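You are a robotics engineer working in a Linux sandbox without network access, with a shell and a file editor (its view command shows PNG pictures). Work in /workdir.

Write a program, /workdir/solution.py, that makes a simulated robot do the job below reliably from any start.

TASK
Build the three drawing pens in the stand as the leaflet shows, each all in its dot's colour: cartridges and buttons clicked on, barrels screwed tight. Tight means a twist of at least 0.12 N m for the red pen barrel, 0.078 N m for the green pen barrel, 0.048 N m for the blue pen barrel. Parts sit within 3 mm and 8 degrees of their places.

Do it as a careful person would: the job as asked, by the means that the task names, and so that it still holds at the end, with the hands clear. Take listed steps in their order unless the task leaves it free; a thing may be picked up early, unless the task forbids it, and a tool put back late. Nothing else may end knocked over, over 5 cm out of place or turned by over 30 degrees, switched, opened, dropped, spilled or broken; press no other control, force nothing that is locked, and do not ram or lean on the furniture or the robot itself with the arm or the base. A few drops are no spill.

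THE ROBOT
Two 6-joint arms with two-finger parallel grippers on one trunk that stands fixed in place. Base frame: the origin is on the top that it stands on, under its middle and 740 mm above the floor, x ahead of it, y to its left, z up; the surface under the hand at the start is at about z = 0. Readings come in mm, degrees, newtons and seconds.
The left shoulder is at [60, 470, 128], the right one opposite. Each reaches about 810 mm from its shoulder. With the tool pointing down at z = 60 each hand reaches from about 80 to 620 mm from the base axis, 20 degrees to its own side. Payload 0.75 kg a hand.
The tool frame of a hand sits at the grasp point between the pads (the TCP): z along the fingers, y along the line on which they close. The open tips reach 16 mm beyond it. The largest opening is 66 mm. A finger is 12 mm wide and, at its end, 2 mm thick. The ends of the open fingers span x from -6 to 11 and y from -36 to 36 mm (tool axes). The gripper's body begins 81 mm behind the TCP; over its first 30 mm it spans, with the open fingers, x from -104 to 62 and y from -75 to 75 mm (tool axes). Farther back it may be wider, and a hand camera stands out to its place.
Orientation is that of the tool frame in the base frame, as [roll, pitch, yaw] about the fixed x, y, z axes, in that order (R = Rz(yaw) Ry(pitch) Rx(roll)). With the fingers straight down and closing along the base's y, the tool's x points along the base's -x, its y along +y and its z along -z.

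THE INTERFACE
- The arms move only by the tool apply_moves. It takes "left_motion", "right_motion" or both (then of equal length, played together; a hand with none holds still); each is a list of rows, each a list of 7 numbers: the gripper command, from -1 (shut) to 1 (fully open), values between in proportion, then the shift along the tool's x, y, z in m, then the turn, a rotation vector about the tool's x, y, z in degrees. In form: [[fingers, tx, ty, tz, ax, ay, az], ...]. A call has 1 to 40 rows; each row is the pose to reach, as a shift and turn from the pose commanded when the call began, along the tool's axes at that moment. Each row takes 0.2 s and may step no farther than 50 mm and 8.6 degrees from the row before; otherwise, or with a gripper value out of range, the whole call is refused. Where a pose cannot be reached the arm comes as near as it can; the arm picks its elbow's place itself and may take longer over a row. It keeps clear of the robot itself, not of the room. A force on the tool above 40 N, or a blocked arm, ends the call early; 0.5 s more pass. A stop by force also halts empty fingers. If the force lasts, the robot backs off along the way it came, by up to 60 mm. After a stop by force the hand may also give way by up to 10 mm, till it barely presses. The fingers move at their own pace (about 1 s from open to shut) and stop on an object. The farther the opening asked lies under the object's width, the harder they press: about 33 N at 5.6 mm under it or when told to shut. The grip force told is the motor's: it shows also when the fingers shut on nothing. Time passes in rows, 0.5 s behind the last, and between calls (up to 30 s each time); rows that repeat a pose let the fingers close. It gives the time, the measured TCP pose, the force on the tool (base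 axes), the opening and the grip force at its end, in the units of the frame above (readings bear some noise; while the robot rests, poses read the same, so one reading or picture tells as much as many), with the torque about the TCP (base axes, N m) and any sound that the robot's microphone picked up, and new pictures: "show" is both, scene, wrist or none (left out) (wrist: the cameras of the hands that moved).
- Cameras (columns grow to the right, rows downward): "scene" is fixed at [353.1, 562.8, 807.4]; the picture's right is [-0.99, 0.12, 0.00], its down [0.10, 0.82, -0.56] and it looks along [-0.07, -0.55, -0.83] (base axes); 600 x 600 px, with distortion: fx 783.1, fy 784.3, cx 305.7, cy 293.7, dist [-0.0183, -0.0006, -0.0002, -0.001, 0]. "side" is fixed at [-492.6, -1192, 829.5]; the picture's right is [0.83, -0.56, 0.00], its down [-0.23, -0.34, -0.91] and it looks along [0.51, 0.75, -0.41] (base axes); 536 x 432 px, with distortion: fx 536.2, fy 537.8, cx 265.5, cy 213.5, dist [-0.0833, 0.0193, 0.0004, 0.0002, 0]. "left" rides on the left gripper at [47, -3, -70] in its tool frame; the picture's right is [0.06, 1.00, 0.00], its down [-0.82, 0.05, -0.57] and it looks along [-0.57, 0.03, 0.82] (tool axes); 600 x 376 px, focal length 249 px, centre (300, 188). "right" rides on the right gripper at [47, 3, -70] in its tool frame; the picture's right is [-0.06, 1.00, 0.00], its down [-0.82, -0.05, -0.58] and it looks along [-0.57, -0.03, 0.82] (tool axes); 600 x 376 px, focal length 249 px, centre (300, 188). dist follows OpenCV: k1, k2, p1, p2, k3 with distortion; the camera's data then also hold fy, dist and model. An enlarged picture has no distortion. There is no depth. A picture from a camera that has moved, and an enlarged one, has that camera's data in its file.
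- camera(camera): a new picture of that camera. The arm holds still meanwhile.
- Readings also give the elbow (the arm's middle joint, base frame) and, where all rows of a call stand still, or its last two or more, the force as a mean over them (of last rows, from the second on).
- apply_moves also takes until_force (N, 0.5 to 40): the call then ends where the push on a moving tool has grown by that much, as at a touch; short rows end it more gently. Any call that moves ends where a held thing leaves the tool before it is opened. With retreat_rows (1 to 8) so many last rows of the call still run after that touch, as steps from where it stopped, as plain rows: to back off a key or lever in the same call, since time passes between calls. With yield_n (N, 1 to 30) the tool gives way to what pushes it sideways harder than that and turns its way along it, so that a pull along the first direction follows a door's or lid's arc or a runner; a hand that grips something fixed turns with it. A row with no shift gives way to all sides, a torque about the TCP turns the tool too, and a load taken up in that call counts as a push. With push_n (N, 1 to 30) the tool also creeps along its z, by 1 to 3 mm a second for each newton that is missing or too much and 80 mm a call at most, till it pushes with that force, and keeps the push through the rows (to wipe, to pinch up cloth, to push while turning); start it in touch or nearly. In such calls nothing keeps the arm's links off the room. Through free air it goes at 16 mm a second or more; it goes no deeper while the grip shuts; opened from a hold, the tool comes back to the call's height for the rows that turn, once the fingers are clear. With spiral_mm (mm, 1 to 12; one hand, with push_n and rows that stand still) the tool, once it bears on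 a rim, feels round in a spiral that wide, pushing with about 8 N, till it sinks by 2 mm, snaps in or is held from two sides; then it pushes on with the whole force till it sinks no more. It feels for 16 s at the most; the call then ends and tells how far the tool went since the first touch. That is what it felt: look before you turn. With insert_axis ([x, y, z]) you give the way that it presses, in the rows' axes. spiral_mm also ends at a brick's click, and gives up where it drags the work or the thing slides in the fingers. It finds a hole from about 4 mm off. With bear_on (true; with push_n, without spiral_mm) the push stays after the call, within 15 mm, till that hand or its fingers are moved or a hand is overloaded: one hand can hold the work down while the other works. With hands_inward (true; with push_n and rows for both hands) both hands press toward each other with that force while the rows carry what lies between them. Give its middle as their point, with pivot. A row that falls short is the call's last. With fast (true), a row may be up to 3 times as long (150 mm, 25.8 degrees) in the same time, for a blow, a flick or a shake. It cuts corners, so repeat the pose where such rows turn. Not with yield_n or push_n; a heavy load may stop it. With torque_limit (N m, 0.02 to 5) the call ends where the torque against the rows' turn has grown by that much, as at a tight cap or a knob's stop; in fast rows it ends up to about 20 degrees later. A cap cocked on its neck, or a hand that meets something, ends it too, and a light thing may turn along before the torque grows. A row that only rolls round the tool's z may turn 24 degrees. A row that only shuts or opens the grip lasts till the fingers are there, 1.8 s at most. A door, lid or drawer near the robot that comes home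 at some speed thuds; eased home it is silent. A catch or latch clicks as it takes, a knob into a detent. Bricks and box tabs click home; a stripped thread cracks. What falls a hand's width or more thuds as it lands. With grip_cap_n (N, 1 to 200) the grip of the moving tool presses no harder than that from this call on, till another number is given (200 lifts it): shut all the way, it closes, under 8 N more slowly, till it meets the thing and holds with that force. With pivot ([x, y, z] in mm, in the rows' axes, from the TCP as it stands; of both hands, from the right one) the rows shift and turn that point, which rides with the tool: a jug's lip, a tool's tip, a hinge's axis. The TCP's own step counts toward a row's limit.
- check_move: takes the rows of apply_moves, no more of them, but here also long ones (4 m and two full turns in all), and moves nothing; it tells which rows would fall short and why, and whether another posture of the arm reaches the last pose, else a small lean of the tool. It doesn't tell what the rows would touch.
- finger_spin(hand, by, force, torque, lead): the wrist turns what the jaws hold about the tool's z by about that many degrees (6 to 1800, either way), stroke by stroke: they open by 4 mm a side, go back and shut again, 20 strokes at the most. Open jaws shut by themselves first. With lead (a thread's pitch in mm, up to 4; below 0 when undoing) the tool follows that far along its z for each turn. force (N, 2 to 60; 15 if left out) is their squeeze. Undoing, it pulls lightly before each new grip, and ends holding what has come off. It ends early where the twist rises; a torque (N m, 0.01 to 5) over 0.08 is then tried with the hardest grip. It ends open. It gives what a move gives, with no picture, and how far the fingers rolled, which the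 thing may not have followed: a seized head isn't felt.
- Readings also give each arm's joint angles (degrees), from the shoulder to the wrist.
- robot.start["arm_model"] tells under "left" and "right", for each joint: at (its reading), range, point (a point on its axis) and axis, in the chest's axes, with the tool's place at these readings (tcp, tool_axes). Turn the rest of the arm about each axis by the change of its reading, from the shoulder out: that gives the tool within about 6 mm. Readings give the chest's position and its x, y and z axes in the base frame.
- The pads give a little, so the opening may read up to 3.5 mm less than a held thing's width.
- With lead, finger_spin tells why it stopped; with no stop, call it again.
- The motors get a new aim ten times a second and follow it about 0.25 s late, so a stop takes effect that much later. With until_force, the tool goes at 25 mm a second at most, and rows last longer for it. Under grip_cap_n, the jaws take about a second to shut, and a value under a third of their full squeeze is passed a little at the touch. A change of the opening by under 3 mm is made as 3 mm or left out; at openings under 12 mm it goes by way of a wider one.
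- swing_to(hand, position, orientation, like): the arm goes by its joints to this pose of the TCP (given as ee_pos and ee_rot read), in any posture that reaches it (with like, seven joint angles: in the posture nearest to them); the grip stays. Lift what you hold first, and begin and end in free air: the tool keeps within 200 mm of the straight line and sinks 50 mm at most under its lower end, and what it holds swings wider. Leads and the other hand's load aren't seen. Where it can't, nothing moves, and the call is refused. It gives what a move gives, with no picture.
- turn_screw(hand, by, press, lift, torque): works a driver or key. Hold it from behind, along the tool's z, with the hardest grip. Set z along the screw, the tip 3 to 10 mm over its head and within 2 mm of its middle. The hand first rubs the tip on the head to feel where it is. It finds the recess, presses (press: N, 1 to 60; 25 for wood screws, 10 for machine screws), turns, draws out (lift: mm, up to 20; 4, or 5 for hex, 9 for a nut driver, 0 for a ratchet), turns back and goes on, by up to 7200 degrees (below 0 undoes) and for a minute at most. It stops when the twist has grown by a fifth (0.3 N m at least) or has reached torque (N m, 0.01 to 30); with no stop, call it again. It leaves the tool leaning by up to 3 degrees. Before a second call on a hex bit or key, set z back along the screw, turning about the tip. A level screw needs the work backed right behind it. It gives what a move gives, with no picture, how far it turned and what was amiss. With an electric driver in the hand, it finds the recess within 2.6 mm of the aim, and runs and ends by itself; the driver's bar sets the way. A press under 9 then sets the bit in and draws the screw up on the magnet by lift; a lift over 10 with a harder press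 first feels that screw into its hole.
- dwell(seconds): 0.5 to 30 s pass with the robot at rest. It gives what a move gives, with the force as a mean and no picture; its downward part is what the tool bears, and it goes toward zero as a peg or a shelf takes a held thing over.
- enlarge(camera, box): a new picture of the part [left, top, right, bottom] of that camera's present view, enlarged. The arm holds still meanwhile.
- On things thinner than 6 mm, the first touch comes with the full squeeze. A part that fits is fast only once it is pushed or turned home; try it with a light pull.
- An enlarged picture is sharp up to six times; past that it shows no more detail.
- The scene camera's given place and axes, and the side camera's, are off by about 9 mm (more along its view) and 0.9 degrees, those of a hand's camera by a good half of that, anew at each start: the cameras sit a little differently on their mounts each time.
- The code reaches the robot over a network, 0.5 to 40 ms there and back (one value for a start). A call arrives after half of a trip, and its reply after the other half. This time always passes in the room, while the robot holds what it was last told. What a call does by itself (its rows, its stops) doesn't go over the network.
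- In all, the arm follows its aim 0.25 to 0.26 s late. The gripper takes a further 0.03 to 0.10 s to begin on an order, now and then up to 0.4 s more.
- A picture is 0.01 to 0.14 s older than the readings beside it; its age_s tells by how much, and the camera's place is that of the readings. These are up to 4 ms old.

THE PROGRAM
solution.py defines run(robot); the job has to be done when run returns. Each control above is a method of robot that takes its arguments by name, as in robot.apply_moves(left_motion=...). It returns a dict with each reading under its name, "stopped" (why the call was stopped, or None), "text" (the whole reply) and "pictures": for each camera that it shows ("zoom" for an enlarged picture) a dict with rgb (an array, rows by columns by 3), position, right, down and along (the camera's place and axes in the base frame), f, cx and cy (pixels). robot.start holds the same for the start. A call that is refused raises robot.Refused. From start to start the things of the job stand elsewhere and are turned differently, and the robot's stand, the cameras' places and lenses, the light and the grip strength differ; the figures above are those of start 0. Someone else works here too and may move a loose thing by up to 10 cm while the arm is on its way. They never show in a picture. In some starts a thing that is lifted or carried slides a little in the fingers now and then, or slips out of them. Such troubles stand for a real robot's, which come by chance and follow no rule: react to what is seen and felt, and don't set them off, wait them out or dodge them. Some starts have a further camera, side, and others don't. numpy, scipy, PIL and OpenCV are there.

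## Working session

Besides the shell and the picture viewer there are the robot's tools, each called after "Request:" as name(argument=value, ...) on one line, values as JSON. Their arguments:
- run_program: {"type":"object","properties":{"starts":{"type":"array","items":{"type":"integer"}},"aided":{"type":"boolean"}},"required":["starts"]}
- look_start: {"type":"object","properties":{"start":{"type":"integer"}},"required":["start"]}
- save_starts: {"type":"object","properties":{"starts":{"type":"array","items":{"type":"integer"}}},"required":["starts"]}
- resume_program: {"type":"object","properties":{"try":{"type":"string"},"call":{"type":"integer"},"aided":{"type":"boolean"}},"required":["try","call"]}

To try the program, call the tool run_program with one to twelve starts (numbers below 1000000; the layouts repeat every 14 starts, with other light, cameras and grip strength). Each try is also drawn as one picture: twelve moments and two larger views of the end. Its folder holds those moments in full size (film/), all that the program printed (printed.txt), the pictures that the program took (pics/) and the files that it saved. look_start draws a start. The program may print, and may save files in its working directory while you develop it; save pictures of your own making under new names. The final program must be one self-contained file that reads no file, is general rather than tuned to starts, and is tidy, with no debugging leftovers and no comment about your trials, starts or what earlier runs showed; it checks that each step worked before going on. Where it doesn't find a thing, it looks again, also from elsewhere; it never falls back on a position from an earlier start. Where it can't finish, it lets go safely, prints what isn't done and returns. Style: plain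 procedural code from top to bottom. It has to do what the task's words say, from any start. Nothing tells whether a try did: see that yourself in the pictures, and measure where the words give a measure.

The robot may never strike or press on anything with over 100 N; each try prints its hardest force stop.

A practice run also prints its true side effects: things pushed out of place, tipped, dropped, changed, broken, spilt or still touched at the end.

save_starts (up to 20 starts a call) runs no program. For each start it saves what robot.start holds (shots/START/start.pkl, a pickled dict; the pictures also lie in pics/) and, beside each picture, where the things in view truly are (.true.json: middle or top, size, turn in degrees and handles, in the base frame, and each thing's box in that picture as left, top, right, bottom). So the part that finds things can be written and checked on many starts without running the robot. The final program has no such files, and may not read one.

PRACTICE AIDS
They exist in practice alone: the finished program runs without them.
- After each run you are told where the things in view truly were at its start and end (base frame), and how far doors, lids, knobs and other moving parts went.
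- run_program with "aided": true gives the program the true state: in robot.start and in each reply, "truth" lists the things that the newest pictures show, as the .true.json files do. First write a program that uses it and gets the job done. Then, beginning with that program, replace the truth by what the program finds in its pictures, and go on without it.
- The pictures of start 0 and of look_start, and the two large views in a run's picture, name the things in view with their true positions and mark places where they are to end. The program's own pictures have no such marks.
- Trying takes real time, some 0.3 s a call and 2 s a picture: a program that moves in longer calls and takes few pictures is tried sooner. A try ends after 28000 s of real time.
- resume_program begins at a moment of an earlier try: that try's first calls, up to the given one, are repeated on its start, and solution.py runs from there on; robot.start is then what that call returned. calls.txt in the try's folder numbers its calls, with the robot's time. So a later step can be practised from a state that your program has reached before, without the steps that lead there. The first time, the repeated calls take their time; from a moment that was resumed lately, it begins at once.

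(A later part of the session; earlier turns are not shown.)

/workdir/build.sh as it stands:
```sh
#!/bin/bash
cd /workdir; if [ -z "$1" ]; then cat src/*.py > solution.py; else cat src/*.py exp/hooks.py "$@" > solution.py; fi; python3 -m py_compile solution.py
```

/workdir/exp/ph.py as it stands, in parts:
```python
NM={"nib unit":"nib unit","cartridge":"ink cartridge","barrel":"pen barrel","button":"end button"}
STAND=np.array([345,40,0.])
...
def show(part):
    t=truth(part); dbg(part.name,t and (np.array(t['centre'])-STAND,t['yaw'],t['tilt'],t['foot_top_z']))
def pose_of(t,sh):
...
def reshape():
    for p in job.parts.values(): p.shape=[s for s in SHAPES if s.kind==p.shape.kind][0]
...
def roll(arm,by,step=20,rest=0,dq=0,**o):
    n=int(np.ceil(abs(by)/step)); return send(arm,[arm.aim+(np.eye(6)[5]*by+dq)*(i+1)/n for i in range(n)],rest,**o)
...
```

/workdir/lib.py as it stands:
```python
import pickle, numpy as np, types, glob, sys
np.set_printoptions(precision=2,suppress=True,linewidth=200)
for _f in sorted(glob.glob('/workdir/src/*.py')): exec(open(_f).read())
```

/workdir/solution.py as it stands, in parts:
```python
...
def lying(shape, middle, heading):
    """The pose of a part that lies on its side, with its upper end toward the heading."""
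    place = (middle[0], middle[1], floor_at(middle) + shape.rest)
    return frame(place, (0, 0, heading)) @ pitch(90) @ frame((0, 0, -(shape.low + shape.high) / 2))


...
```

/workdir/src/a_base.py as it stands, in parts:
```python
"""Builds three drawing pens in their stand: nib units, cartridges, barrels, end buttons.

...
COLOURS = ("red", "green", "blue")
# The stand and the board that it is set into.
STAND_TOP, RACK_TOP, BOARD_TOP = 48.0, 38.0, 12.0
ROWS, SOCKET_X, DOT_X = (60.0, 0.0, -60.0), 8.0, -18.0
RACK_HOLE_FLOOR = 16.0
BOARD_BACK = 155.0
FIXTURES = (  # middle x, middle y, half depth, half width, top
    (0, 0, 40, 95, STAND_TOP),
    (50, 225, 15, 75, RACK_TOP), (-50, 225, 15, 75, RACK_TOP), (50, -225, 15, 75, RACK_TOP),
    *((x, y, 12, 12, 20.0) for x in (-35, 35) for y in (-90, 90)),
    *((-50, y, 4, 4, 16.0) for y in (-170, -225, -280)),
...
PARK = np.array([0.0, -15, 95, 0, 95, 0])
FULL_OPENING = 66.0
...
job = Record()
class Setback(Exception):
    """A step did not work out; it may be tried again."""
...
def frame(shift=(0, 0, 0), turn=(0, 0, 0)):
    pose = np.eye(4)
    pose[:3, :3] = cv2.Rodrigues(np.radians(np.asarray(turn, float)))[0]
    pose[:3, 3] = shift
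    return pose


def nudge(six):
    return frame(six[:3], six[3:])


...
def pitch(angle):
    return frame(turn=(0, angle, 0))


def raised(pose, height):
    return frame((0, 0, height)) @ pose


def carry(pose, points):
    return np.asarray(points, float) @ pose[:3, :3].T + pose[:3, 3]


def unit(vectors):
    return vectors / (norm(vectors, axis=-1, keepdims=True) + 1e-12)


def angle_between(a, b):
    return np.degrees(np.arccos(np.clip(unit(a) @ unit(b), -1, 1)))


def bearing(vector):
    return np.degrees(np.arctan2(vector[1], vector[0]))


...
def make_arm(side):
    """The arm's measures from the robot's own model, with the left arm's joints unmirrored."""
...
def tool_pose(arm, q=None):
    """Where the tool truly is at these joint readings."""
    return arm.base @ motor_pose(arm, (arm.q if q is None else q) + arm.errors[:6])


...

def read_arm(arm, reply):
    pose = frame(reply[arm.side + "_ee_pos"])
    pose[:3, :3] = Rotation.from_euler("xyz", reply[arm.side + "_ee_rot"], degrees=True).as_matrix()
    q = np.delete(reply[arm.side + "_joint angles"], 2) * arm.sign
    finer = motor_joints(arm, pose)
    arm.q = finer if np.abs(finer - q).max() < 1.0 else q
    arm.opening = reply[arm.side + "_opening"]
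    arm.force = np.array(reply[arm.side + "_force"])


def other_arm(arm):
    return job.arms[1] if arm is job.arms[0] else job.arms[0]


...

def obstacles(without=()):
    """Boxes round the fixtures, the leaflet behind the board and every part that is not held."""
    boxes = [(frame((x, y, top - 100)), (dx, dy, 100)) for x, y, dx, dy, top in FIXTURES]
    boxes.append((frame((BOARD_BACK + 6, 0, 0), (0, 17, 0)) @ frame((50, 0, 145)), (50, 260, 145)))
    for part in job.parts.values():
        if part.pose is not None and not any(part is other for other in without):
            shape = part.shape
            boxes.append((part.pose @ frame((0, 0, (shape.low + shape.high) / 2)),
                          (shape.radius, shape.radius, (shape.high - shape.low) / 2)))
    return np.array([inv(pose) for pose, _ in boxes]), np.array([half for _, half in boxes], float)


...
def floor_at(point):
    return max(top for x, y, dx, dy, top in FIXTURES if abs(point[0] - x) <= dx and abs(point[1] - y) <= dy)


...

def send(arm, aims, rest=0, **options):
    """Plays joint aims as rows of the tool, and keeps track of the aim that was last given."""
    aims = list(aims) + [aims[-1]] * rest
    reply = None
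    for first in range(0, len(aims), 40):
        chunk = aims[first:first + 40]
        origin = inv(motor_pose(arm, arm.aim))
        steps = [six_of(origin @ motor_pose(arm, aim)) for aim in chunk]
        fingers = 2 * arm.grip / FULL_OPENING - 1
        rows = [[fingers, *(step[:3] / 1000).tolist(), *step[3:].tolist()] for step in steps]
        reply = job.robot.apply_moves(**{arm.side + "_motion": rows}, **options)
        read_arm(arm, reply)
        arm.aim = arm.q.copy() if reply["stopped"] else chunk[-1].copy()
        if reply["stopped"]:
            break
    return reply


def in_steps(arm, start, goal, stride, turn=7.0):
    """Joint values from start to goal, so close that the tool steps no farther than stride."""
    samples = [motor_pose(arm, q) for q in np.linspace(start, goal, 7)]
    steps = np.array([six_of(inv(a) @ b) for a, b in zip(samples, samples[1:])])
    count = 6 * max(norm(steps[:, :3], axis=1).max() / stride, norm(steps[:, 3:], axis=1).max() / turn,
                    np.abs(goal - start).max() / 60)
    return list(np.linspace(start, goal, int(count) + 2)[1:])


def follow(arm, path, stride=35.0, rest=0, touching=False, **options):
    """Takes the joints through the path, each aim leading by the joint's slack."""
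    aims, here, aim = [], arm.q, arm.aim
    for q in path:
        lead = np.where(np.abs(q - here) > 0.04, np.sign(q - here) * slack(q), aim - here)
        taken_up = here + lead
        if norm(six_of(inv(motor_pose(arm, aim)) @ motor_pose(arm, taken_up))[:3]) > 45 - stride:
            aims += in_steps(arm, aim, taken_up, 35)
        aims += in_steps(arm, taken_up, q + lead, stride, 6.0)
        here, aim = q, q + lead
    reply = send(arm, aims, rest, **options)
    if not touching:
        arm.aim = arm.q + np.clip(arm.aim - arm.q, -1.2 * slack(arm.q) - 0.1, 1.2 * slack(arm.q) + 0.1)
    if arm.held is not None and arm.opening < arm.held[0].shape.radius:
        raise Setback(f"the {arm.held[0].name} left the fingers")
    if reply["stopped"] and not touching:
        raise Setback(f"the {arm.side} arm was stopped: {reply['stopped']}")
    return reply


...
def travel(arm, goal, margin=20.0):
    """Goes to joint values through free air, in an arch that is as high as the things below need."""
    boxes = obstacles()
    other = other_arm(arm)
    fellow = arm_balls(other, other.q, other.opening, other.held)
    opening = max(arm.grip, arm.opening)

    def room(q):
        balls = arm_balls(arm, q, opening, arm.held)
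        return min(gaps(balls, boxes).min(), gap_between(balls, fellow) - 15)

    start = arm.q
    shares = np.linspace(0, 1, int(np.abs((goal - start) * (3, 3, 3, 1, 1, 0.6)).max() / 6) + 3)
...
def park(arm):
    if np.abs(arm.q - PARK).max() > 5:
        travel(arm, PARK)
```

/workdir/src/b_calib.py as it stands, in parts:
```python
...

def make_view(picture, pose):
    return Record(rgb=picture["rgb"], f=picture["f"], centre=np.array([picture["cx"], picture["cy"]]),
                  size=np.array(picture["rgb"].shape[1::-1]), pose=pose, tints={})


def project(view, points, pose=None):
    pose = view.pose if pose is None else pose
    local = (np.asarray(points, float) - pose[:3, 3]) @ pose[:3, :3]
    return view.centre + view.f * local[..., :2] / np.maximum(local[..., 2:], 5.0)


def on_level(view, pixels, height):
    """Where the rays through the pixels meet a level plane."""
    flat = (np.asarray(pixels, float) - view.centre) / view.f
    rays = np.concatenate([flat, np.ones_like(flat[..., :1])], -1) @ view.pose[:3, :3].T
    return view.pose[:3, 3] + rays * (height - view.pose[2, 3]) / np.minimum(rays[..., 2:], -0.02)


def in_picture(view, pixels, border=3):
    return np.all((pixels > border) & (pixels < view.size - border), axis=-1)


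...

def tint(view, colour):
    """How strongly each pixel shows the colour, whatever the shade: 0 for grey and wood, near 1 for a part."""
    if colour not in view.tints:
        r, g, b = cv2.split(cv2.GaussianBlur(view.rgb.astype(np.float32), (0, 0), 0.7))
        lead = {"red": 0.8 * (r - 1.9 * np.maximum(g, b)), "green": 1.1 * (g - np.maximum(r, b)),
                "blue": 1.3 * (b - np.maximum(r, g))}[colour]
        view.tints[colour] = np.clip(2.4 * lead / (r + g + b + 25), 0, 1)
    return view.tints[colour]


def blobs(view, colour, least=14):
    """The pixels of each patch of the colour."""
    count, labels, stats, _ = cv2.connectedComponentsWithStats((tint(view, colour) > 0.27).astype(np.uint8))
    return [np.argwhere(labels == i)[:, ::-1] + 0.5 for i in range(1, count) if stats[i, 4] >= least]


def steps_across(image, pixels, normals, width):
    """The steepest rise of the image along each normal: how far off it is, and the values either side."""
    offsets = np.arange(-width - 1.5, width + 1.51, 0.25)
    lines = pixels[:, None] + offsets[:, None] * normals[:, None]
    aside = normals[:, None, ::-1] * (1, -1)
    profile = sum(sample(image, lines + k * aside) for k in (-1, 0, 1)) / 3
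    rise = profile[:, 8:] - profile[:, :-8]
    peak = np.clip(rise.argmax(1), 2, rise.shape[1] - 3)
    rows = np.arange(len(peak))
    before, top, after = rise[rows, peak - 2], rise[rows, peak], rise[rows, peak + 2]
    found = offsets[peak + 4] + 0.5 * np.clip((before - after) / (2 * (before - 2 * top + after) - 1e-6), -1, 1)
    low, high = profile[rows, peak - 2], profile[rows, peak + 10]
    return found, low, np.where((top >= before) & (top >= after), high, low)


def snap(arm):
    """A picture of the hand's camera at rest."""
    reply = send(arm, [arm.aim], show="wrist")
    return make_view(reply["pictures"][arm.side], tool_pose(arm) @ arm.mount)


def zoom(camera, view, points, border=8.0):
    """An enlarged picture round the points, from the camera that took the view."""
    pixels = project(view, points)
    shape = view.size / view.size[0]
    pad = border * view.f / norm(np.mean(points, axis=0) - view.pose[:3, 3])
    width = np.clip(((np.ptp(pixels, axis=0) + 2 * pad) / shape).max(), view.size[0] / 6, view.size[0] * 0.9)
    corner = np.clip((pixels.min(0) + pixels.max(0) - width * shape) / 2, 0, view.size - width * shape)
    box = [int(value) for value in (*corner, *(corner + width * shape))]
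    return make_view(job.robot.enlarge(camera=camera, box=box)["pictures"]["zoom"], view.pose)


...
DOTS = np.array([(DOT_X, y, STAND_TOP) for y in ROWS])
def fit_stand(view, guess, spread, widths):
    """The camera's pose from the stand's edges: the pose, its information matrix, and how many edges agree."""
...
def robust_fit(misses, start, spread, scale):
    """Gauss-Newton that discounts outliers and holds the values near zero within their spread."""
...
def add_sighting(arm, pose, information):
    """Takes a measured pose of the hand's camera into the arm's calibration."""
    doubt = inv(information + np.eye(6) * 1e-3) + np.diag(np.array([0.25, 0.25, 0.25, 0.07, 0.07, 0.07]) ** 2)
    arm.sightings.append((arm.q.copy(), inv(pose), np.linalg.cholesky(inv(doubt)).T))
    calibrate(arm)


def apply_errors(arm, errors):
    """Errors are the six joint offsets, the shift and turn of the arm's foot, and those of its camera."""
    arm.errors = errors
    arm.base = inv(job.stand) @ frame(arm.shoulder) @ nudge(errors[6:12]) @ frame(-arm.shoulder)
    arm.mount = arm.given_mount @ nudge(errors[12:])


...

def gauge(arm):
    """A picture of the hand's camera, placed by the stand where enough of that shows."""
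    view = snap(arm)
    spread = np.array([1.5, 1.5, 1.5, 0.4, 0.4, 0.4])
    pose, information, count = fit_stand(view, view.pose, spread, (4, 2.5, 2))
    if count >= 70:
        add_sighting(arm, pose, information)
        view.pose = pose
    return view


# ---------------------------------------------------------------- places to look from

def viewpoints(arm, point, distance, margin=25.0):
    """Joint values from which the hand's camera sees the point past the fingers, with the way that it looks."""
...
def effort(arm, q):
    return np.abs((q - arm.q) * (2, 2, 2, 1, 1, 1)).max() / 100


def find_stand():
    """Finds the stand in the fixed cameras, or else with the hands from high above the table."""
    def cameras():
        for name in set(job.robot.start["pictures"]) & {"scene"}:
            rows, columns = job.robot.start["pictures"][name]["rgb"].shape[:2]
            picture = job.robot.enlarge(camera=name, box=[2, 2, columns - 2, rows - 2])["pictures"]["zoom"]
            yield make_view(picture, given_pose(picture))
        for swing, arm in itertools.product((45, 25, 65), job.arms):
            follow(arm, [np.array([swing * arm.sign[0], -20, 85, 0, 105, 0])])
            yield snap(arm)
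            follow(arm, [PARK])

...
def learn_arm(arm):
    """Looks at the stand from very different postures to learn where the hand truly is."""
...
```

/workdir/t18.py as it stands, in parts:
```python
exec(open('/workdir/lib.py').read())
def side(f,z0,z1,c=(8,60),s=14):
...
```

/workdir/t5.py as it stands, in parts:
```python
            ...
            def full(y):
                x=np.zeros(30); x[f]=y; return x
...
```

```bash
cd /workdir
cp -r src src_old && python3 - <<'EOF'
import re
p='/workdir/src/a_base.py'; s=open(p).read()
s=s.replace('''STAND_TOP, RACK_TOP, BOARD_TOP = 48.0, 38.0, 12.0
ROWS, SOCKET_X, DOT_X = (60.0, 0.0, -60.0), 8.0, -18.0
RACK_HOLE_FLOOR = 16.0
BOARD_BACK = 155.0
FIXTURES = (  # middle x, middle y, half depth, half width, top
    (0, 0, 40, 95, STAND_TOP),
    (50, 225, 15, 75, RACK_TOP), (-50, 225, 15, 75, RACK_TOP), (50, -225, 15, 75, RACK_TOP),
''','''STAND_TOP, BOARD_TOP, BOARD_BACK = 48.0, 12.0, 155.0
ROWS, SOCKET_X, DOT_X = (60.0, 0.0, -60.0), 8.0, -18.0
RACK_HOLES = [(50, side * y, 16.0) for side in (1, -1) for y in (170, 225, 280)]
FIXTURES = (  # middle x, middle y, half depth, half width, top
    (0, 0, 40, 95, STAND_TOP),
    (50, 225, 15, 75, 30.0), (-50, 225, 15, 75, 38.0), (50, -225, 15, 75, 34.0),
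''')
s=s.replace('''    boxes = [(frame((x, y, top - 100)), (dx, dy, 100)) for x, y, dx, dy, top in FIXTURES]
    boxes.append((frame((BOARD_BACK + 6, 0, 0), (0, 17, 0)) @ frame((50, 0, 145)), (50, 260, 145)))
    for part in job.parts.values():
        if part.pose is not None and not any(part is other for other in without):
            shape = part.shape
            boxes.append((part.pose @ frame((0, 0, (shape.low + shape.high) / 2)),
                          (shape.radius, shape.radius, (shape.high - shape.low) / 2)))
    return np.array([inv(pose) for pose, _ in boxes]), np.array([half for _, half in boxes], float)
''','''    boxes = [(frame((x, y, top - 100)), (dx, dy, 100)) for x, y, dx, dy, top in FIXTURES] + [leaflet_box()]
    for part in job.parts.values():
        if part.pose is not None and not any(part is other for other in without):
            boxes += boxes_round(part.shape, part.pose)
    return stack(boxes)
''')
s=s.replace('''def obstacles(without=()):''','''def leaflet_box():
    return frame((BOARD_BACK + 3, 0, 0), (0, 26, 0)) @ frame((50, 0, 155)), (50, 265, 155)


def boxes_round(shape, pose):
    return [(pose @ frame((0, 0, (low + high) / 2)), (radius, radius, (high - low) / 2))
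            for low, high, radius in shape.bounds]


def stack(boxes):
    return np.array([inv(pose) for pose, _ in boxes]), np.array([half for _, half in boxes], float)


def obstacles(without=()):''')
s=s.replace('''        read_arm(arm, reply)
        arm.aim = arm.q.copy() if''','''        take_readings(reply)
        arm.aim = arm.q.copy() if''')
s=s.replace('''    arm.force = np.array(reply[arm.side + "_force"])
''','''    arm.twist = reply[arm.side + "_moment"][2]


def take_readings(reply):
    for arm in job.arms:
        read_arm(arm, reply)
''')
s=s.replace('''        fingers = 2 * arm.grip / FULL_OPENING - 1
        rows = [[fingers, *(step[:3] / 1000).tolist(), *step[3:].tolist()] for step in steps]
        reply = job.robot.apply_moves(**{arm.side + "_motion": rows}, **options)
''','''        reply = job.robot.apply_moves(**{arm.side + "_motion": [row(arm, step) for step in steps]}, **options)
''')
s=s.replace('''def send(arm, aims, rest=0, **options):''','''def row(arm, step):
    return [2 * arm.grip / FULL_OPENING - 1, *(step[:3] / 1000).tolist(), *step[3:].tolist()]


def send(arm, aims, rest=0, **options):''')
s=s.replace('''    boxes = obstacles()
    other = other_arm(arm)
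    fellow''','''    if goal is None:
        raise Setback(f"the {arm.side} arm does not reach there")
    boxes = obstacles()
    other = other_arm(arm)
    fellow''')
s=s.replace('''    if arm.held is not None and arm.opening < arm.held[0].shape.radius:
        raise Setback(f"the {arm.held[0].name} left the fingers")
    if reply''','''    check_hold(arm)
    if reply''')
s=s.replace('''def in_steps(arm''','''def check_hold(arm):
    if arm.held is not None and arm.opening < arm.held[0].shape.radius:
        raise Setback(f"the {arm.held[0].name} left the fingers")


def in_steps(arm''')
open(p,'w').write(s)

p='/workdir/src/b_calib.py'; s=open(p).read()
s=s.replace('''def make_view(picture, pose):
    return Record(rgb=picture["rgb"], f=picture["f"], centre=np.array([picture["cx"], picture["cy"]]),
                  size=np.array(picture["rgb"].shape[1::-1]), pose=pose, tints={})
''','''def make_view(picture, pose, hands=None):
    """A picture with its camera's pose, the doubt about that pose, and the hands that may be in its way."""
    return Record(rgb=picture["rgb"], f=picture["f"], centre=np.array([picture["cx"], picture["cy"]]),
                  size=np.array(picture["rgb"].shape[1::-1]), pose=pose, doubt=0.5, hands=hands, layers={})
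''')
a=s.index('def tint(view'); b=s.index('def steps_across')
s=s[:a]+'''def blobs(view, colour):
    """The pixels of each patch of the colour, whatever its shade, the largest patch first."""
    r, g, b = cv2.split(cv2.GaussianBlur(view.rgb.astype(np.float32), (0, 0), 0.7))
    lead = {"red": 0.8 * (r - 1.9 * np.maximum(g, b)), "green": 1.1 * (g - np.maximum(r, b)),
            "blue": 1.3 * (b - np.maximum(r, g))}[colour]
    count, labels, stats, _ = cv2.connectedComponentsWithStats((lead / (r + g + b + 25) > 0.11).astype(np.uint8))
    patches = [np.argwhere(labels == i)[:, ::-1] + 0.5 for i in range(1, count) if stats[i, 4] >= 14]
    return sorted(patches, key=len, reverse=True)


def contrast(view, skin):
    """A picture that is higher on a black, pale or coloured skin than on what lies round it."""
    if skin not in view.layers:
        rgb = cv2.GaussianBlur(view.rgb.astype(np.float32), (0, 0), 0.8)
        r, g, b = cv2.split(rgb)
        if skin == "black":
            view.layers[skin] = -0.2 * np.log(rgb.max(2) + 12)
        elif skin == "pale":
            view.layers[skin] = 0.25 * np.log(rgb.min(2) + 12)
        else:
            lead = {"red": np.minimum(r - g, r - 2 * g + b), "green": 1.3 * (g - np.maximum(r, b)),
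                    "blue": 1.3 * (b - np.maximum(r, g))}[skin]
            view.layers[skin] = np.clip(lead / (r + g + b + 25), 0, 0.3)
    return view.layers[skin]


'''+s[b:]
a=s.index('def snap(arm)'); b=s.index('def zoom(')
s=s[:a]+'''def box_planes(boxes):
    """Each box as six planes (normal, distance) that it lies behind."""
    into, half = boxes
    return np.concatenate([np.concatenate([side * into[:, :3, :3], (half - side * into[:, :3, 3])[..., None]], 2)
                           for side in (1, -1)], 1)


def hand_planes(tool, opening):
    """The two tapering fingers and the gripper's body, each as six planes."""
    fingers = [[(0, -side, 0, -opening / 2), (0, side, 0.32, opening / 2 + 8.2), (1, 0, 0.39, 15.3),
                (-1, 0, 0.39, 8.9), (0, 0, 1, 16.8), (0, 0, -1, 62)] for side in (1, -1)]
    planes = np.vstack([fingers, box_planes(stack([(frame((-21, 0, -141)), (83, 75, 60))]))])
    normals = planes[..., :3] @ tool[:3, :3].T
    return np.concatenate([normals, planes[..., 3:] + normals @ tool[:3, 3:]], 2)


def blocked(eye, points, solids):
    """Which of the points are hidden from the eye by a solid."""
    room = solids[..., 3] - solids[..., :3] @ eye
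    rate = np.moveaxis(solids[..., :3] @ (points - eye).T, 2, 0) + 1e-9
    crossing = room / rate
    enter = np.where(rate < 0, crossing, 0).max(2)
    leave = np.where(rate > 0, crossing, np.inf).min(2)
    return (enter < np.minimum(leave, 0.996)).any(1)


def snap(*arms):
    """Pictures of the hands' cameras at rest."""
    reply = job.robot.apply_moves(**{arm.side + "_motion": [row(arm, np.zeros(6))] for arm in arms}, show="wrist")
    take_readings(reply)
    hands = np.vstack([hand_planes(tool_pose(arm), arm.opening) for arm in job.arms])
    return [make_view(reply["pictures"][arm.side], tool_pose(arm) @ arm.mount, hands) for arm in arms]


'''+s[b:]
s=s.replace('''["pictures"]["zoom"], view.pose)
''','''["pictures"]["zoom"], view.pose, view.hands)
''')
a=s.index('def gauge(arm)'); b=s.index('# ---------------------------------------------------------------- places to look')
s=s[:a]+'''def gauge(arm, view):
    """Places a picture of the hand's camera by the stand, where enough of that shows."""
    spread = np.array([1.5, 1.5, 1.5, 0.4, 0.4, 0.4])
    pose, information, count = fit_stand(view, view.pose, spread, (4, 2.5, 2))
    if count >= 70:
        add_sighting(arm, pose, information)
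        view.pose = pose


def look_at(points, *arms):
    """Enlarged pictures of the points, one from each of the hands."""
    views = snap(*arms)
    closes = [zoom(arm.side, view, points) for arm, view in zip(arms, views)]
    for arm, view, close in zip(arms, views, closes):
        gauge(arm, view)
        close.pose = view.pose
    return closes


'''+s[b:]
s=s.replace("yield snap(arm)","yield snap(arm)[0]").replace("        view = snap(arm)\n        views.append","        view = snap(arm)[0]\n        views.append")
s=s.replace('''np.linalg.cholesky(inv(doubt)).T))
''','''np.linalg.cholesky(inv(doubt)).T))
    del arm.sightings[7:-9]
''')
open(p,'w').write(s)
EOF
cat > src/c_parts.py <<'EOF'
# ---------------------------------------------------------------- the parts

def piece(skin, *rings, corners=24):
    """A convex piece of a part, from the (z, radius) of its rings."""
    turns = np.radians(90 + np.arange(corners) * 360 / corners)
    points = np.vstack([np.c_[radius * np.cos(turns), radius * np.sin(turns), np.full(corners, z)]
                        for z, radius in rings])
    return Record(skin=skin, points=points, middle=(rings[0][0] + rings[-1][0]) / 2)


# seat:    the height of the part's origin once it is built in
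# lead_in: how far above its seat the part is clear of what it goes on
# entry:   how far above its seat it can land on a rim; sink: how much lower it has to be to count as entered
# tilts, heights: the hand's tilts and the heights on the part at which it is held to be built in
NIB = Record(kind="nib unit", low=-20.0, high=35.0, middle=11.0, radius=8.7, rest=7.5,
             seat=39.0, lead_in=29.0, entry=9.0, sink=1.4, push=9,
             tilts=(45, 50), heights=(16.5,), spare_heights=(11.0, 6.0, 16.0),
             bounds=((-20, 0, 4.5), (0, 22, 8.2), (22, 35, 4.5)),
             pieces=(piece("colour", (0, 7.3), (1.5, 8.66), (22, 8.66), corners=6),
                     piece("black", (-14, 1.5), (-5.5, 4.7), (0, 5.2)), piece("black", (22, 4.8), (28, 4.8)),
                     piece("black", (28, 2.3), (34, 2.3), (35, 1.5))))
CARTRIDGE = Record(kind="cartridge", low=0.0, high=48.0, middle=28.0, radius=4.5, rest=4.5,
                   seat=67.0, lead_in=7.0, entry=7.0, sink=1.6, push=21,
                   tilts=(0, 15, 30, 45, 50, -15, -30, -60), heights=(34.0,), spare_heights=(24.0, 34.0, 14.0),
                   bounds=((0, 48, 4.5),),
                   pieces=(piece("colour", (8, 4.4), (46, 4.4), (48, 2.8)), piece("pale", (0, 4.4), (8, 4.4))))
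BARREL = Record(kind="barrel", low=0.0, high=78.0, middle=38.0, radius=7.0, rest=7.0,
                seat=61.0, lead_in=54.0, entry=54.0, sink=2.5, push=0,
                tilts=(0, 15, 30, 45, 50, -15, -30, -60), heights=(56.0,), spare_heights=(39.0, 25.0, 53.0),
                bounds=((0, 78, 7.0),),
                pieces=(piece("colour", (4, 7.0), (72, 7.0)), piece("pale", (0, 7.0), (4, 7.0)),
                        piece("black", (72, 4.3), (76.7, 4.3), (78, 3.0))))
BUTTON = Record(kind="button", low=0.0, high=15.0, middle=7.5, radius=7.0, rest=7.0,
                seat=133.0, lead_in=6.0, entry=6.0, sink=2.0, push=15,
                tilts=(0, 15, 30, 45, 50, -15, -30, -60), heights=(9.5, 12.0), spare_heights=(7.5, 11.0),
                bounds=((0, 15, 7.0),),
                pieces=(piece("colour", (0, 7.1), (13.5, 7.1), (15, 5.9)), piece("black", (-0.1, 4.5))))
SHAPES = (NIB, CARTRIDGE, BARREL, BUTTON)

# How far a part may be from where it is expected: along, then about its own x, y and z.
STANDING = np.array([5, 5, 0.7, 0.7, 0.7, 0.01])
LYING = np.array([0.7, 5, 5, 20, 2, 0.01])
LEANING = np.array([5, 5, 5, 15, 15, 15])


def lying(shape, middle, heading):
    """The pose of a part that lies on its side, with its upper end toward the heading."""
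    place = (middle[0], middle[1], floor_at(middle) + shape.rest)
    return frame(place, (0, 0, heading)) @ pitch(90) @ frame((0, 0, -shape.middle))


def is_lying(pose):
    return abs(pose[2, 2]) < 0.8


def flipped(shape, pose):
    return pose @ frame((0, 0, shape.middle)) @ pitch(180) @ frame((0, 0, -shape.middle))


def middle_of(shape, pose):
    return carry(pose, (0, 0, shape.middle))


def corners_of(shape, pose):
    return carry(pose, np.vstack([body.points[::3] for body in shape.pieces]))


def seat_of(part):
    return frame((SOCKET_X, ROWS[job.order.index(part.colour)], part.shape.seat), (0, 0, 30))


def part_below(part):
    stage = [shape.kind for shape in SHAPES].index(part.shape.kind)
    return job.parts[part.colour, SHAPES[stage - 1].kind] if stage else None


def missing():
    held = [arm.held[0] for arm in job.arms if arm.held is not None]
    return [part for part in job.parts.values() if part.pose is None and not any(part is load for load in held)]


# ---------------------------------------------------------------- fitting a part to pictures

def outline(shape, pose, view):
    """For each piece, points a millimetre apart on its outline, and their normals into the piece."""
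    eye = carry(inv(pose), view.pose[:3, 3])
    step = view.f / norm(eye - (0, 0, shape.middle))
    hulls = []
    for body in shape.pieces:
        pixels = project(view, carry(pose, body.points))
        order = cv2.convexHull(pixels.astype(np.float32), returnPoints=False).ravel()
        sides = pixels[np.roll(order, -1)] - pixels[order]
        hulls.append(Record(body=body, order=order, pixels=pixels[order], lengths=norm(sides, axis=1),
                            inward=unit(sides)[:, ::-1] * (-1, 1)))
    for hull in hulls:
        run = np.r_[0, np.cumsum(hull.lengths)]
        places = np.arange(step / 2, run[-1], step)
        side = np.searchsorted(run, places) - 1
        share = ((places - run[side]) / hull.lengths[side])[:, None]
        corners = hull.body.points[hull.order]
        points = corners[side] * (1 - share) + np.roll(corners, -1, axis=0)[side] * share
        pixels = project(view, carry(pose, points))
        free = np.ones(len(points), bool)
        for other in hulls:
            inside = ((pixels[:, None] - other.pixels) * other.inward).sum(2).min(1) > -0.3 * step
            beyond = (eye[2] - points[:, 2]) * (other.body.middle - hull.body.middle) > 0
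            free &= ~(inside & beyond)
        yield hull.body.skin, points[free], hull.inward[side][free]


def find_edges(part, pose, view, solids, shift, width):
    """The picture's edges within width of the part's outline, and how much of that outline is in sight."""
    scale = view.f / norm(middle_of(part.shape, pose) - view.pose[:3, 3])
    found, in_sight = [np.zeros((0, 8))], 0
    for skin, points, normals in outline(part.shape, pose, view):
        placed = carry(pose, points)
        pixels = project(view, placed) + shift * scale
        shown = in_picture(view, pixels) & ~blocked(view.pose[:3, 3], placed, solids)
        if shown.any():
            points, pixels, normals = points[shown], pixels[shown], normals[shown]
            image = contrast(view, part.colour if skin == "colour" else skin)
            offsets, low, high = steps_across(image, pixels, normals, max(width * scale, 2.0))
            found.append(np.c_[points, pixels + offsets[:, None] * normals, normals, offsets][high - low > 0.06])
            in_sight += len(points)
    found = np.vstack(found)
    return Record(points=found[:, :3], pixels=found[:, 3:5], normals=found[:, 5:7], scale=scale, in_sight=in_sight,
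                  agreeing=int((np.abs(found[:, 7]) < 0.4 * scale + 0.4).sum()))


def fit_part(part, views, guess, spread, pivot=None, widths=(4.0, 2.5, 1.5, 1.0)):
    """Moves the part about a point on its axis until its outline lies on the pictures' edges."""
    loads = [box for arm in job.arms if arm.held is not None and arm.held[0] is not part
             for box in boxes_round(arm.held[0].shape, tool_pose(arm) @ arm.held[1])]
    solids = box_planes(obstacles([other for other in job.parts.values() if other.colour == part.colour]))
    solids = np.vstack([solids, box_planes(stack(loads))]) if loads else solids
    about = frame((0, 0, part.shape.middle if pivot is None else pivot))
    spread = np.r_[spread, np.repeat([view.doubt for view in views], 2)]

    def placed(values):
        return guess @ about @ nudge(values[:6]) @ inv(about)

    def edges_at(values, width):
        return [find_edges(part, placed(values), view, np.vstack([solids, view.hands]), shift, width)
                for view, shift in zip(views, values[6:].reshape(-1, 2))]

    def misses(values):
        pose = placed(values)
        return np.concatenate([(((project(view, carry(pose, edge.points)) - edge.pixels) / edge.scale + shift)
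                                * edge.normals).sum(1)
                               for view, edge, shift in zip(views, edges, values[6:].reshape(-1, 2))])

    change = np.zeros(len(spread))
    for reach in widths:
        edges = edges_at(change, reach)
        change = robust_fit(misses, change, spread, max(0.2, reach / 4))[0]
    edges = edges_at(change, 0.8)
    agreeing, in_sight = sum(edge.agreeing for edge in edges), sum(edge.in_sight for edge in edges)
    return Record(part=part, pose=placed(change), score=agreeing - 0.7 * (in_sight - agreeing),
                  share=agreeing / (in_sight + 4))


def best_fit(fits):
    return max(fits, key=lambda fit: fit.score, default=Record(score=0, share=0))


def fit_resting(views, guesses):
    """The best of the guesses (part, pose) for a part that stands, lies or leans somewhere."""
    def refit(part, pose, **options):
        return fit_part(part, views, pose, LYING if is_lying(pose) else STANDING, **options)

    rough = sorted((refit(*guess, widths=(5.0, 3.0)) for guess in guesses), key=lambda fit: -fit.score)[:4]
    fits = [refit(fit.part, pose) for fit in rough for pose in (fit.pose, flipped(fit.part.shape, fit.pose))
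            if pose is fit.pose or is_lying(pose) or fit.part.shape is BUTTON]
    firm = best_fit(fits)
    if firm.share > 0.85:
        return firm
    leaning = best_fit(fit_part(fit.part, views, fit.pose, LEANING, widths=(4.0, 3.0, 2.0, 1.0)) for fit in fits)
    return leaning if leaning.share > firm.share + 0.15 and leaning.score > firm.score else firm


# ---------------------------------------------------------------- finding the parts

def guesses_for(part, view, blob):
    """Poses of the part that would show as this patch of colour."""
    shape, centre = part.shape, blob.mean(0)
    poses = []
    for level in {top for *_, top in FIXTURES}:
        upright, flat = on_level(view, centre, level + shape.middle), on_level(view, blob, level + shape.rest)
        if floor_at(upright) == level and shape is not NIB:
            poses.append(frame(upright - (0, 0, shape.middle)))
        if floor_at(flat.mean(0)) == level:
            longest = bearing(np.linalg.eigh(np.cov(flat[:, :2].T))[1][:, 1])
            turns = range(0, 180, 30) if shape is NIB or shape is BUTTON else (0,)
            poses += [lying(shape, flat.mean(0), longest + turn) for turn in turns]
    places = [frame(hole) for hole in RACK_HOLES if shape is CARTRIDGE or shape is BARREL]
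    places += [raised(seat_of(part), rise) for rise in (0, 4, 8) if part.begun]
    for pose in places:
        middle = middle_of(shape, pose)
        if norm(on_level(view, centre, middle[2]) - middle) < 30:
            poses.append(pose)
    return [(part, pose) for pose in poses]


def unexplained(view, colour, blob):
    """What is left of a patch without the dots and the parts whose places are known."""
    known = [corners_of(part.shape, part.pose) for part in job.parts.values()
             if part.colour == colour and part.pose is not None]
    known.append(piece(colour, (0, 9.0)).points + DOTS[job.order.index(colour)])
    mask = np.zeros(view.rgb.shape[:2], np.uint8)
    for points in known:
        cv2.fillConvexPoly(mask, cv2.convexHull(project(view, points).astype(np.int32)), 1)
    columns, rows = blob.astype(int).T
    return blob[cv2.dilate(mask, np.ones((7, 7), np.uint8))[rows, columns] == 0]


def spot_parts(arm):
    """Takes a close look at each patch of colour in the hand's view that may be a missing part."""
    view = snap(arm)[0]
    gauge(arm, view)
    eye, leaflet = view.pose[:3, 3], box_planes(stack([leaflet_box()]))
    for colour in COLOURS:
        for blob in blobs(view, colour):
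            wanted = [part for part in missing() if part.colour == colour]
            blob = unexplained(view, colour, blob)
            if not wanted or len(blob) < 14 or not in_picture(view, blob).all():
                continue
            spots = on_level(view, blob, BOARD_TOP + 7)
            spot = spots.mean(0)
            if norm(spot - eye) > 480 or np.ptp(spots, axis=0).max() > 170 or blocked(eye, spot[None], leaflet)[0]:
                continue
            close = zoom(arm.side, view, spots, 22.0)
            fit = fit_resting([close], [guess for part in wanted for guess in guesses_for(part, view, blob)])
            if fit.share > 0.6 and fit.score > 15:
                fit.part.pose = fit.pose
    return view


def lookouts(spots):
    """Postures from which a hand looks down on the table, each with the spots that it sees well from there."""
    found, solids = [], box_planes(obstacles())
    for arm, x, y in itertools.product(job.arms, (-90, 70), (-280, -100, 100, 280)):
        steep = [q for q, way in viewpoints(arm, np.array([x, y, BOARD_TOP]), 290, 70.0) if way[2] < -0.8]
        for q in steep[::len(steep) // 20 + 1]:
            tool = tool_pose(arm, q)
            local = carry(inv(tool @ arm.mount), spots)
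            eye = carry(tool, arm.mount[:3, 3])
            seen = np.all(np.abs(local[:, :2]) < local[:, 2:] * (1.05, 0.62), axis=1)
            seen &= (norm(local, axis=1) < 420) & (unit(spots - eye)[:, 2] < -0.65)
            seen[seen] = ~blocked(eye, spots[seen], np.vstack([solids, hand_planes(tool, FULL_OPENING + -12)]))
            found.append(Record(arm=arm, q=q, seen=seen))
    return found


def search():
    """Looks over the table from place to place, first round where a part was lost, until none is missing."""
    spots = np.array([(x, y, floor_at((x, y)) + 10) for x in range(-250, 160, 25) for y in range(-450, 451, 25)])
    weights = np.where(spots[:, 2] > BOARD_TOP, 1.0, 0.2)
    for part in missing():
        if part.last_seen is not None:
            weights += 12 * np.exp(-norm(spots[:, :2] - part.last_seen[:2], axis=1) / 70)
    options = lookouts(spots)
    for _ in range(14):
        if not missing():
            return
        best = max(options, key=lambda o: weights[o.seen].sum() * (1 - 0.1 * effort(o.arm, o.q)))
        options = [o for o in options if o.arm is not best.arm or np.abs(o.q - best.q).max() > 12]
        weights[best.seen] *= 0.2
        park(other_arm(best.arm))
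        best.arm.grip = FULL_OPENING
        travel(best.arm, best.q, 45.0)
        spot_parts(best.arm)


def lose(part, pose):
    part.last_seen, part.pose = middle_of(part.shape, pose), None


def look_again(arm, part):
    """Measures a resting part from close by; if it has gone, looks round for it."""
    views = look_at(corners_of(part.shape, part.pose), arm)
    fit = fit_resting(views, [(part, part.pose)])
    if fit.share > 0.5 and fit.score > 8:
        part.pose = fit.pose
        return
    lose(part, part.pose)
    spot_parts(arm)
    if part.pose is None:
        raise Setback(f"the {part.name} is not where it was")


EOF
sed -i 's/FULL_OPENING + -12/FULL_OPENING - 12/' src/c_parts.py
cat > exp/hooks.py <<'EOF'


# ======== development hooks
import pickle as _pk, time as _tm, traceback as _tb, os as _os
np.set_printoptions(precision=2,suppress=True,linewidth=200)
class _Rec:
    def __init__(s,robot): s._r=robot; s.start=robot.start; s.Refused=robot.Refused; s.n=0; s.last=robot.start; s.t=0; s.truth={}
    def __getattr__(s,name):
        def f(**k):
            r=getattr(s._r,name)(**k); s.n+=1; s.t=r.get('time_s',s.t)
            if r.get('pictures') and 'truth' in r: s.truth={t['name']:t for t in r['truth']}
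            if 'time_s' in r: s.last=r
            extra=[l for l in r['text'].split('\n') if not l.startswith(('left_','right_','chest','time_s','left joints','right joints','stopped in')) and name!='enlarge']
            if extra or r['stopped']: print('   [%d t%.0f %s]'%(s.n,s.t,name),(r['stopped'] or '')[:110],extra)
            return r
        return f
def dbg(*a): print('[%d t%.0f]'%(job.robot.n,job.robot.t),*a,flush=True)
def save_state(tag):
    d={k:v for k,v in job.__dict__.items() if k!='robot'}
    _pk.dump(d,open('state_%s.pkl'%tag,'wb'))
def load_state(robot,path):
    job.__dict__.update(_pk.load(open(path,'rb'))); job.robot=_Rec(robot)
    for p in job.parts.values(): p.shape=[s for s in SHAPES if s.kind==p.shape.kind][0]
def setup(robot):
    job.robot=_Rec(robot); job.stand=np.eye(4)
    job.parts={(c,s.kind):Record(colour=c,shape=s,name=c+' '+s.kind,pose=None,last_seen=None,begun=False,done=False) for s in SHAPES for c in COLOURS}
    job.arms=[make_arm(s) for s in ('left','right')]
    for arm in job.arms[::-1]: follow(arm,[np.r_[arm.q[0],PARK[1:]],PARK])
    find_stand()
    for arm in job.arms:
        learn_arm(arm); dbg(arm.side,len(arm.sightings),arm.errors); park(arm)
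def slim(view): return Record(**{**view.__dict__,'layers':{},'rgb':cv2.imencode('.png',view.rgb)[1]})
def keep(tag,**k):
    _pk.dump(dict(k,parts={n:Record(**{**p.__dict__,'shape':p.shape.kind}) for n,p in job.parts.items()},order=job.order,
                  loads=[a.held and ((a.held[0].colour,a.held[0].shape.kind),a.held[1],tool_pose(a)) for a in job.arms],truth=job.robot.truth),open('k%04d_%s.pkl'%(job.robot.n,tag),'wb'))
def brief(fit):
    if not hasattr(fit,'part'): return 'nothing'
    P=fit.pose; return '%s mid %s head %.0f tilt %.0f score %.0f share %.2f'%(fit.part.name,np.round(middle_of(fit.part.shape,P),1),bearing(P[:3,2]),angle_between(P[:3,2],np.array([0,0,1.])),fit.score,fit.share)
_fit_resting=fit_resting
def fit_resting(views,guesses):
    t=_tm.process_time(); fit=_fit_resting(views,guesses)
    keep('rest',views=[slim(v) for v in views],guesses=[((p.colour,p.shape.kind),g) for p,g in guesses])
    dbg('  rest',len(guesses),brief(fit),'cpu %.1f'%(_tm.process_time()-t)); return fit
EOF
cat > exp/s1.py <<'EOF'
def run(robot):
    setup(robot); save_state('cal'); dbg('calibrated')
    search(); dbg('missing',[p.name for p in missing()])
    for arm in job.arms: park(arm)
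    save_state('found'); dbg('found')
EOF
./build.sh exp/s1.py && cat > off.py <<'EOF'
exec(open('/workdir/lib.py').read())
import json,time,os
NM={"nib unit":"nib unit","cartridge":"ink cartridge","barrel":"pen barrel","button":"end button"}
def stand_of(s): s%=14; return np.array([295 if s in(1,5,13) else 345,90 if s==8 else 40,0.])
def truth_of(s): return {t['name']:t for f in glob.glob(f'/workdir/shots/{s%14}/pics/*.true.json') for t in json.load(open(f))['things']}
def load_layout(s):
    st=pickle.load(open(f'/workdir/shots/{s}/start.pkl','rb')); job.robot=types.SimpleNamespace(start=st)
    T=truth_of(s); S=stand_of(s); job.stand=frame(S); job.parts={}; job.order=COLOURS
    job.arms=[make_arm(x) for x in('left','right')]
    for a in job.arms: apply_errors(a,np.zeros(18))
    for sh in SHAPES:
        for c in COLOURS:
            t=T.get(c+' '+NM[sh.kind]); P=None
            if t:
                C=np.array(t['centre'])-S
                if t['tilt']>45: P=frame(C,(0,0,t['yaw']+180))@pitch(180-t['tilt'] if t['tilt']!=90 else 90)@frame((0,0,-(sh.low+sh.high)/2)); P[2,3]+=-0.5*(sh is NIB)
                else: P=frame((C[0],C[1],t['foot_top_z'][0]))
            job.parts[c,sh.kind]=Record(shape=sh,colour=c,name=c+' '+sh.kind,pose=P,truth=t,last_seen=None,begun=False,done=False)
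def load_job(path):
    job.__dict__.update(pickle.load(open(path,'rb')))
    for p in job.parts.values(): p.shape=[s for s in SHAPES if s.kind==p.shape.kind][0]
def load_keep(f):
    d=pickle.load(open(f,'rb')); job.parts=d['parts']; job.order=d['order']
    for p in job.parts.values(): p.shape=[s for s in SHAPES if s.kind==p.shape][0]
    for v in d['views']: v.rgb=cv2.imdecode(v.rgb,1)
    job.arms=[Record(held=l and (job.parts[l[0]],l[1]),T=l and l[2]) for l in d['loads']]
    global tool_pose; tool_pose=lambda arm,q=None: arm.T
    return d
def draw(view,part,pose,text=''):
    im=np.ascontiguousarray(view.rgb[...,::-1])
    if pose is not None:
        loads=[b for a in job.arms if a.held is not None and a.held[0] is not part for b in boxes_round(a.held[0].shape,a.T@a.held[1])]
        solids=np.vstack([box_planes(obstacles([o for o in job.parts.values() if o.colour==part.colour])),view.hands]+([box_planes(stack(loads))] if loads else []))
        for skin,pts,n in outline(part.shape,pose,view):
            if len(pts):
                W=carry(pose,pts); hid=blocked(view.pose[:3,3],W,solids)
                for p,h in zip(project(view,W),hid): cv2.circle(im,(int((p[0]-.5)*16),int((p[1]-.5)*16)),20,(128,128,128) if h else (255,255,0),-1,cv2.LINE_AA,4)
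    cv2.putText(im,text,(4,370),0,.55,(0,0,0),3); cv2.putText(im,text,(4,370),0,.55,(0,255,255),1); return im
def sheet(ims,out='v/a.png',cols=4,w=450):
    ims=[cv2.resize(i,(w,int(w*376/600)),interpolation=cv2.INTER_AREA) for i in ims]; ims+=[ims[0]*0]*(-len(ims)%cols)
    cv2.imwrite(out,np.vstack([np.hstack(ims[i:i+cols]) for i in range(0,len(ims),cols)]))
def brief(fit):
    if not hasattr(fit,'part'): return 'nothing'
    P=fit.pose; return '%s mid %s head %.0f tilt %.0f score %.0f share %.2f'%(fit.part.name,np.round(middle_of(fit.part.shape,P),1),bearing(P[:3,2]),angle_between(P[:3,2],np.array([0,0,1.])),fit.score,fit.share)
EOF
python3 - <<'EOF'
exec(open('/workdir/off.py').read())
load_layout(9)
spots = np.array([(x, y, floor_at((x, y)) + 10) for x in range(-250, 160, 25) for y in range(-450, 451, 25)])
t=time.time(); o=lookouts(spots); print(len(o),time.time()-t)
w=np.where(spots[:, 2] > BOARD_TOP, 1.0, 0.2); n=np.zeros(len(w))
for k in range(8):
    b=max(o,key=lambda o:w[o.seen].sum()); w[b.seen]*=.2; n+=b.seen; print(b.arm.side,b.q,b.seen.sum(),(n[spots[:,2]>12]>0).mean())
# quick test of the fit on a saved close view
v=pickle.load(open('runs/021_start9/obs.view','rb')); v.layers={}; v.doubt=.2; v.hands=hand_planes(frame((0,0,2000)),10)
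p=job.parts['red','barrel']; t=time.time(); f=fit_part(p,[v],frame((9,61,62)),STANDING); print(brief(f),time.time()-t)
EOF
```

```text
234 0.8232994079589844
left [-51.76  25.64  58.01  -9.9  113.94 -29.97] 168 0.4017094017094017
right [  46.23    0.53   98.89    1.86   50.63 -153.68] 150 0.6638176638176638
left [-53.11  -1.64  97.17   6.72 103.32 -40.08] 142 0.8262108262108262
right [  58.04   10.28   85.89  -29.91   87.2  -112.51] 157 0.9230769230769231
left [ -71.3    26.2    55.63    0.39   83.17 -151.5 ] 149 0.9629629629629629
left [-18.62 -29.44 127.23  -2.7   52.31 155.37] 149 0.9715099715099715
right [ 13.71 -13.5  113.73  28.73  88.96  41.11] 142 0.9772079772079773
left [-17.16  -9.96 105.3  -15.23  97.65 -49.9 ] 146 0.98005698005698
red barrel mid [ 7.7 61.5 99.5] head -31 tilt 0 score 71 share 0.94 0.023807048797607422
```

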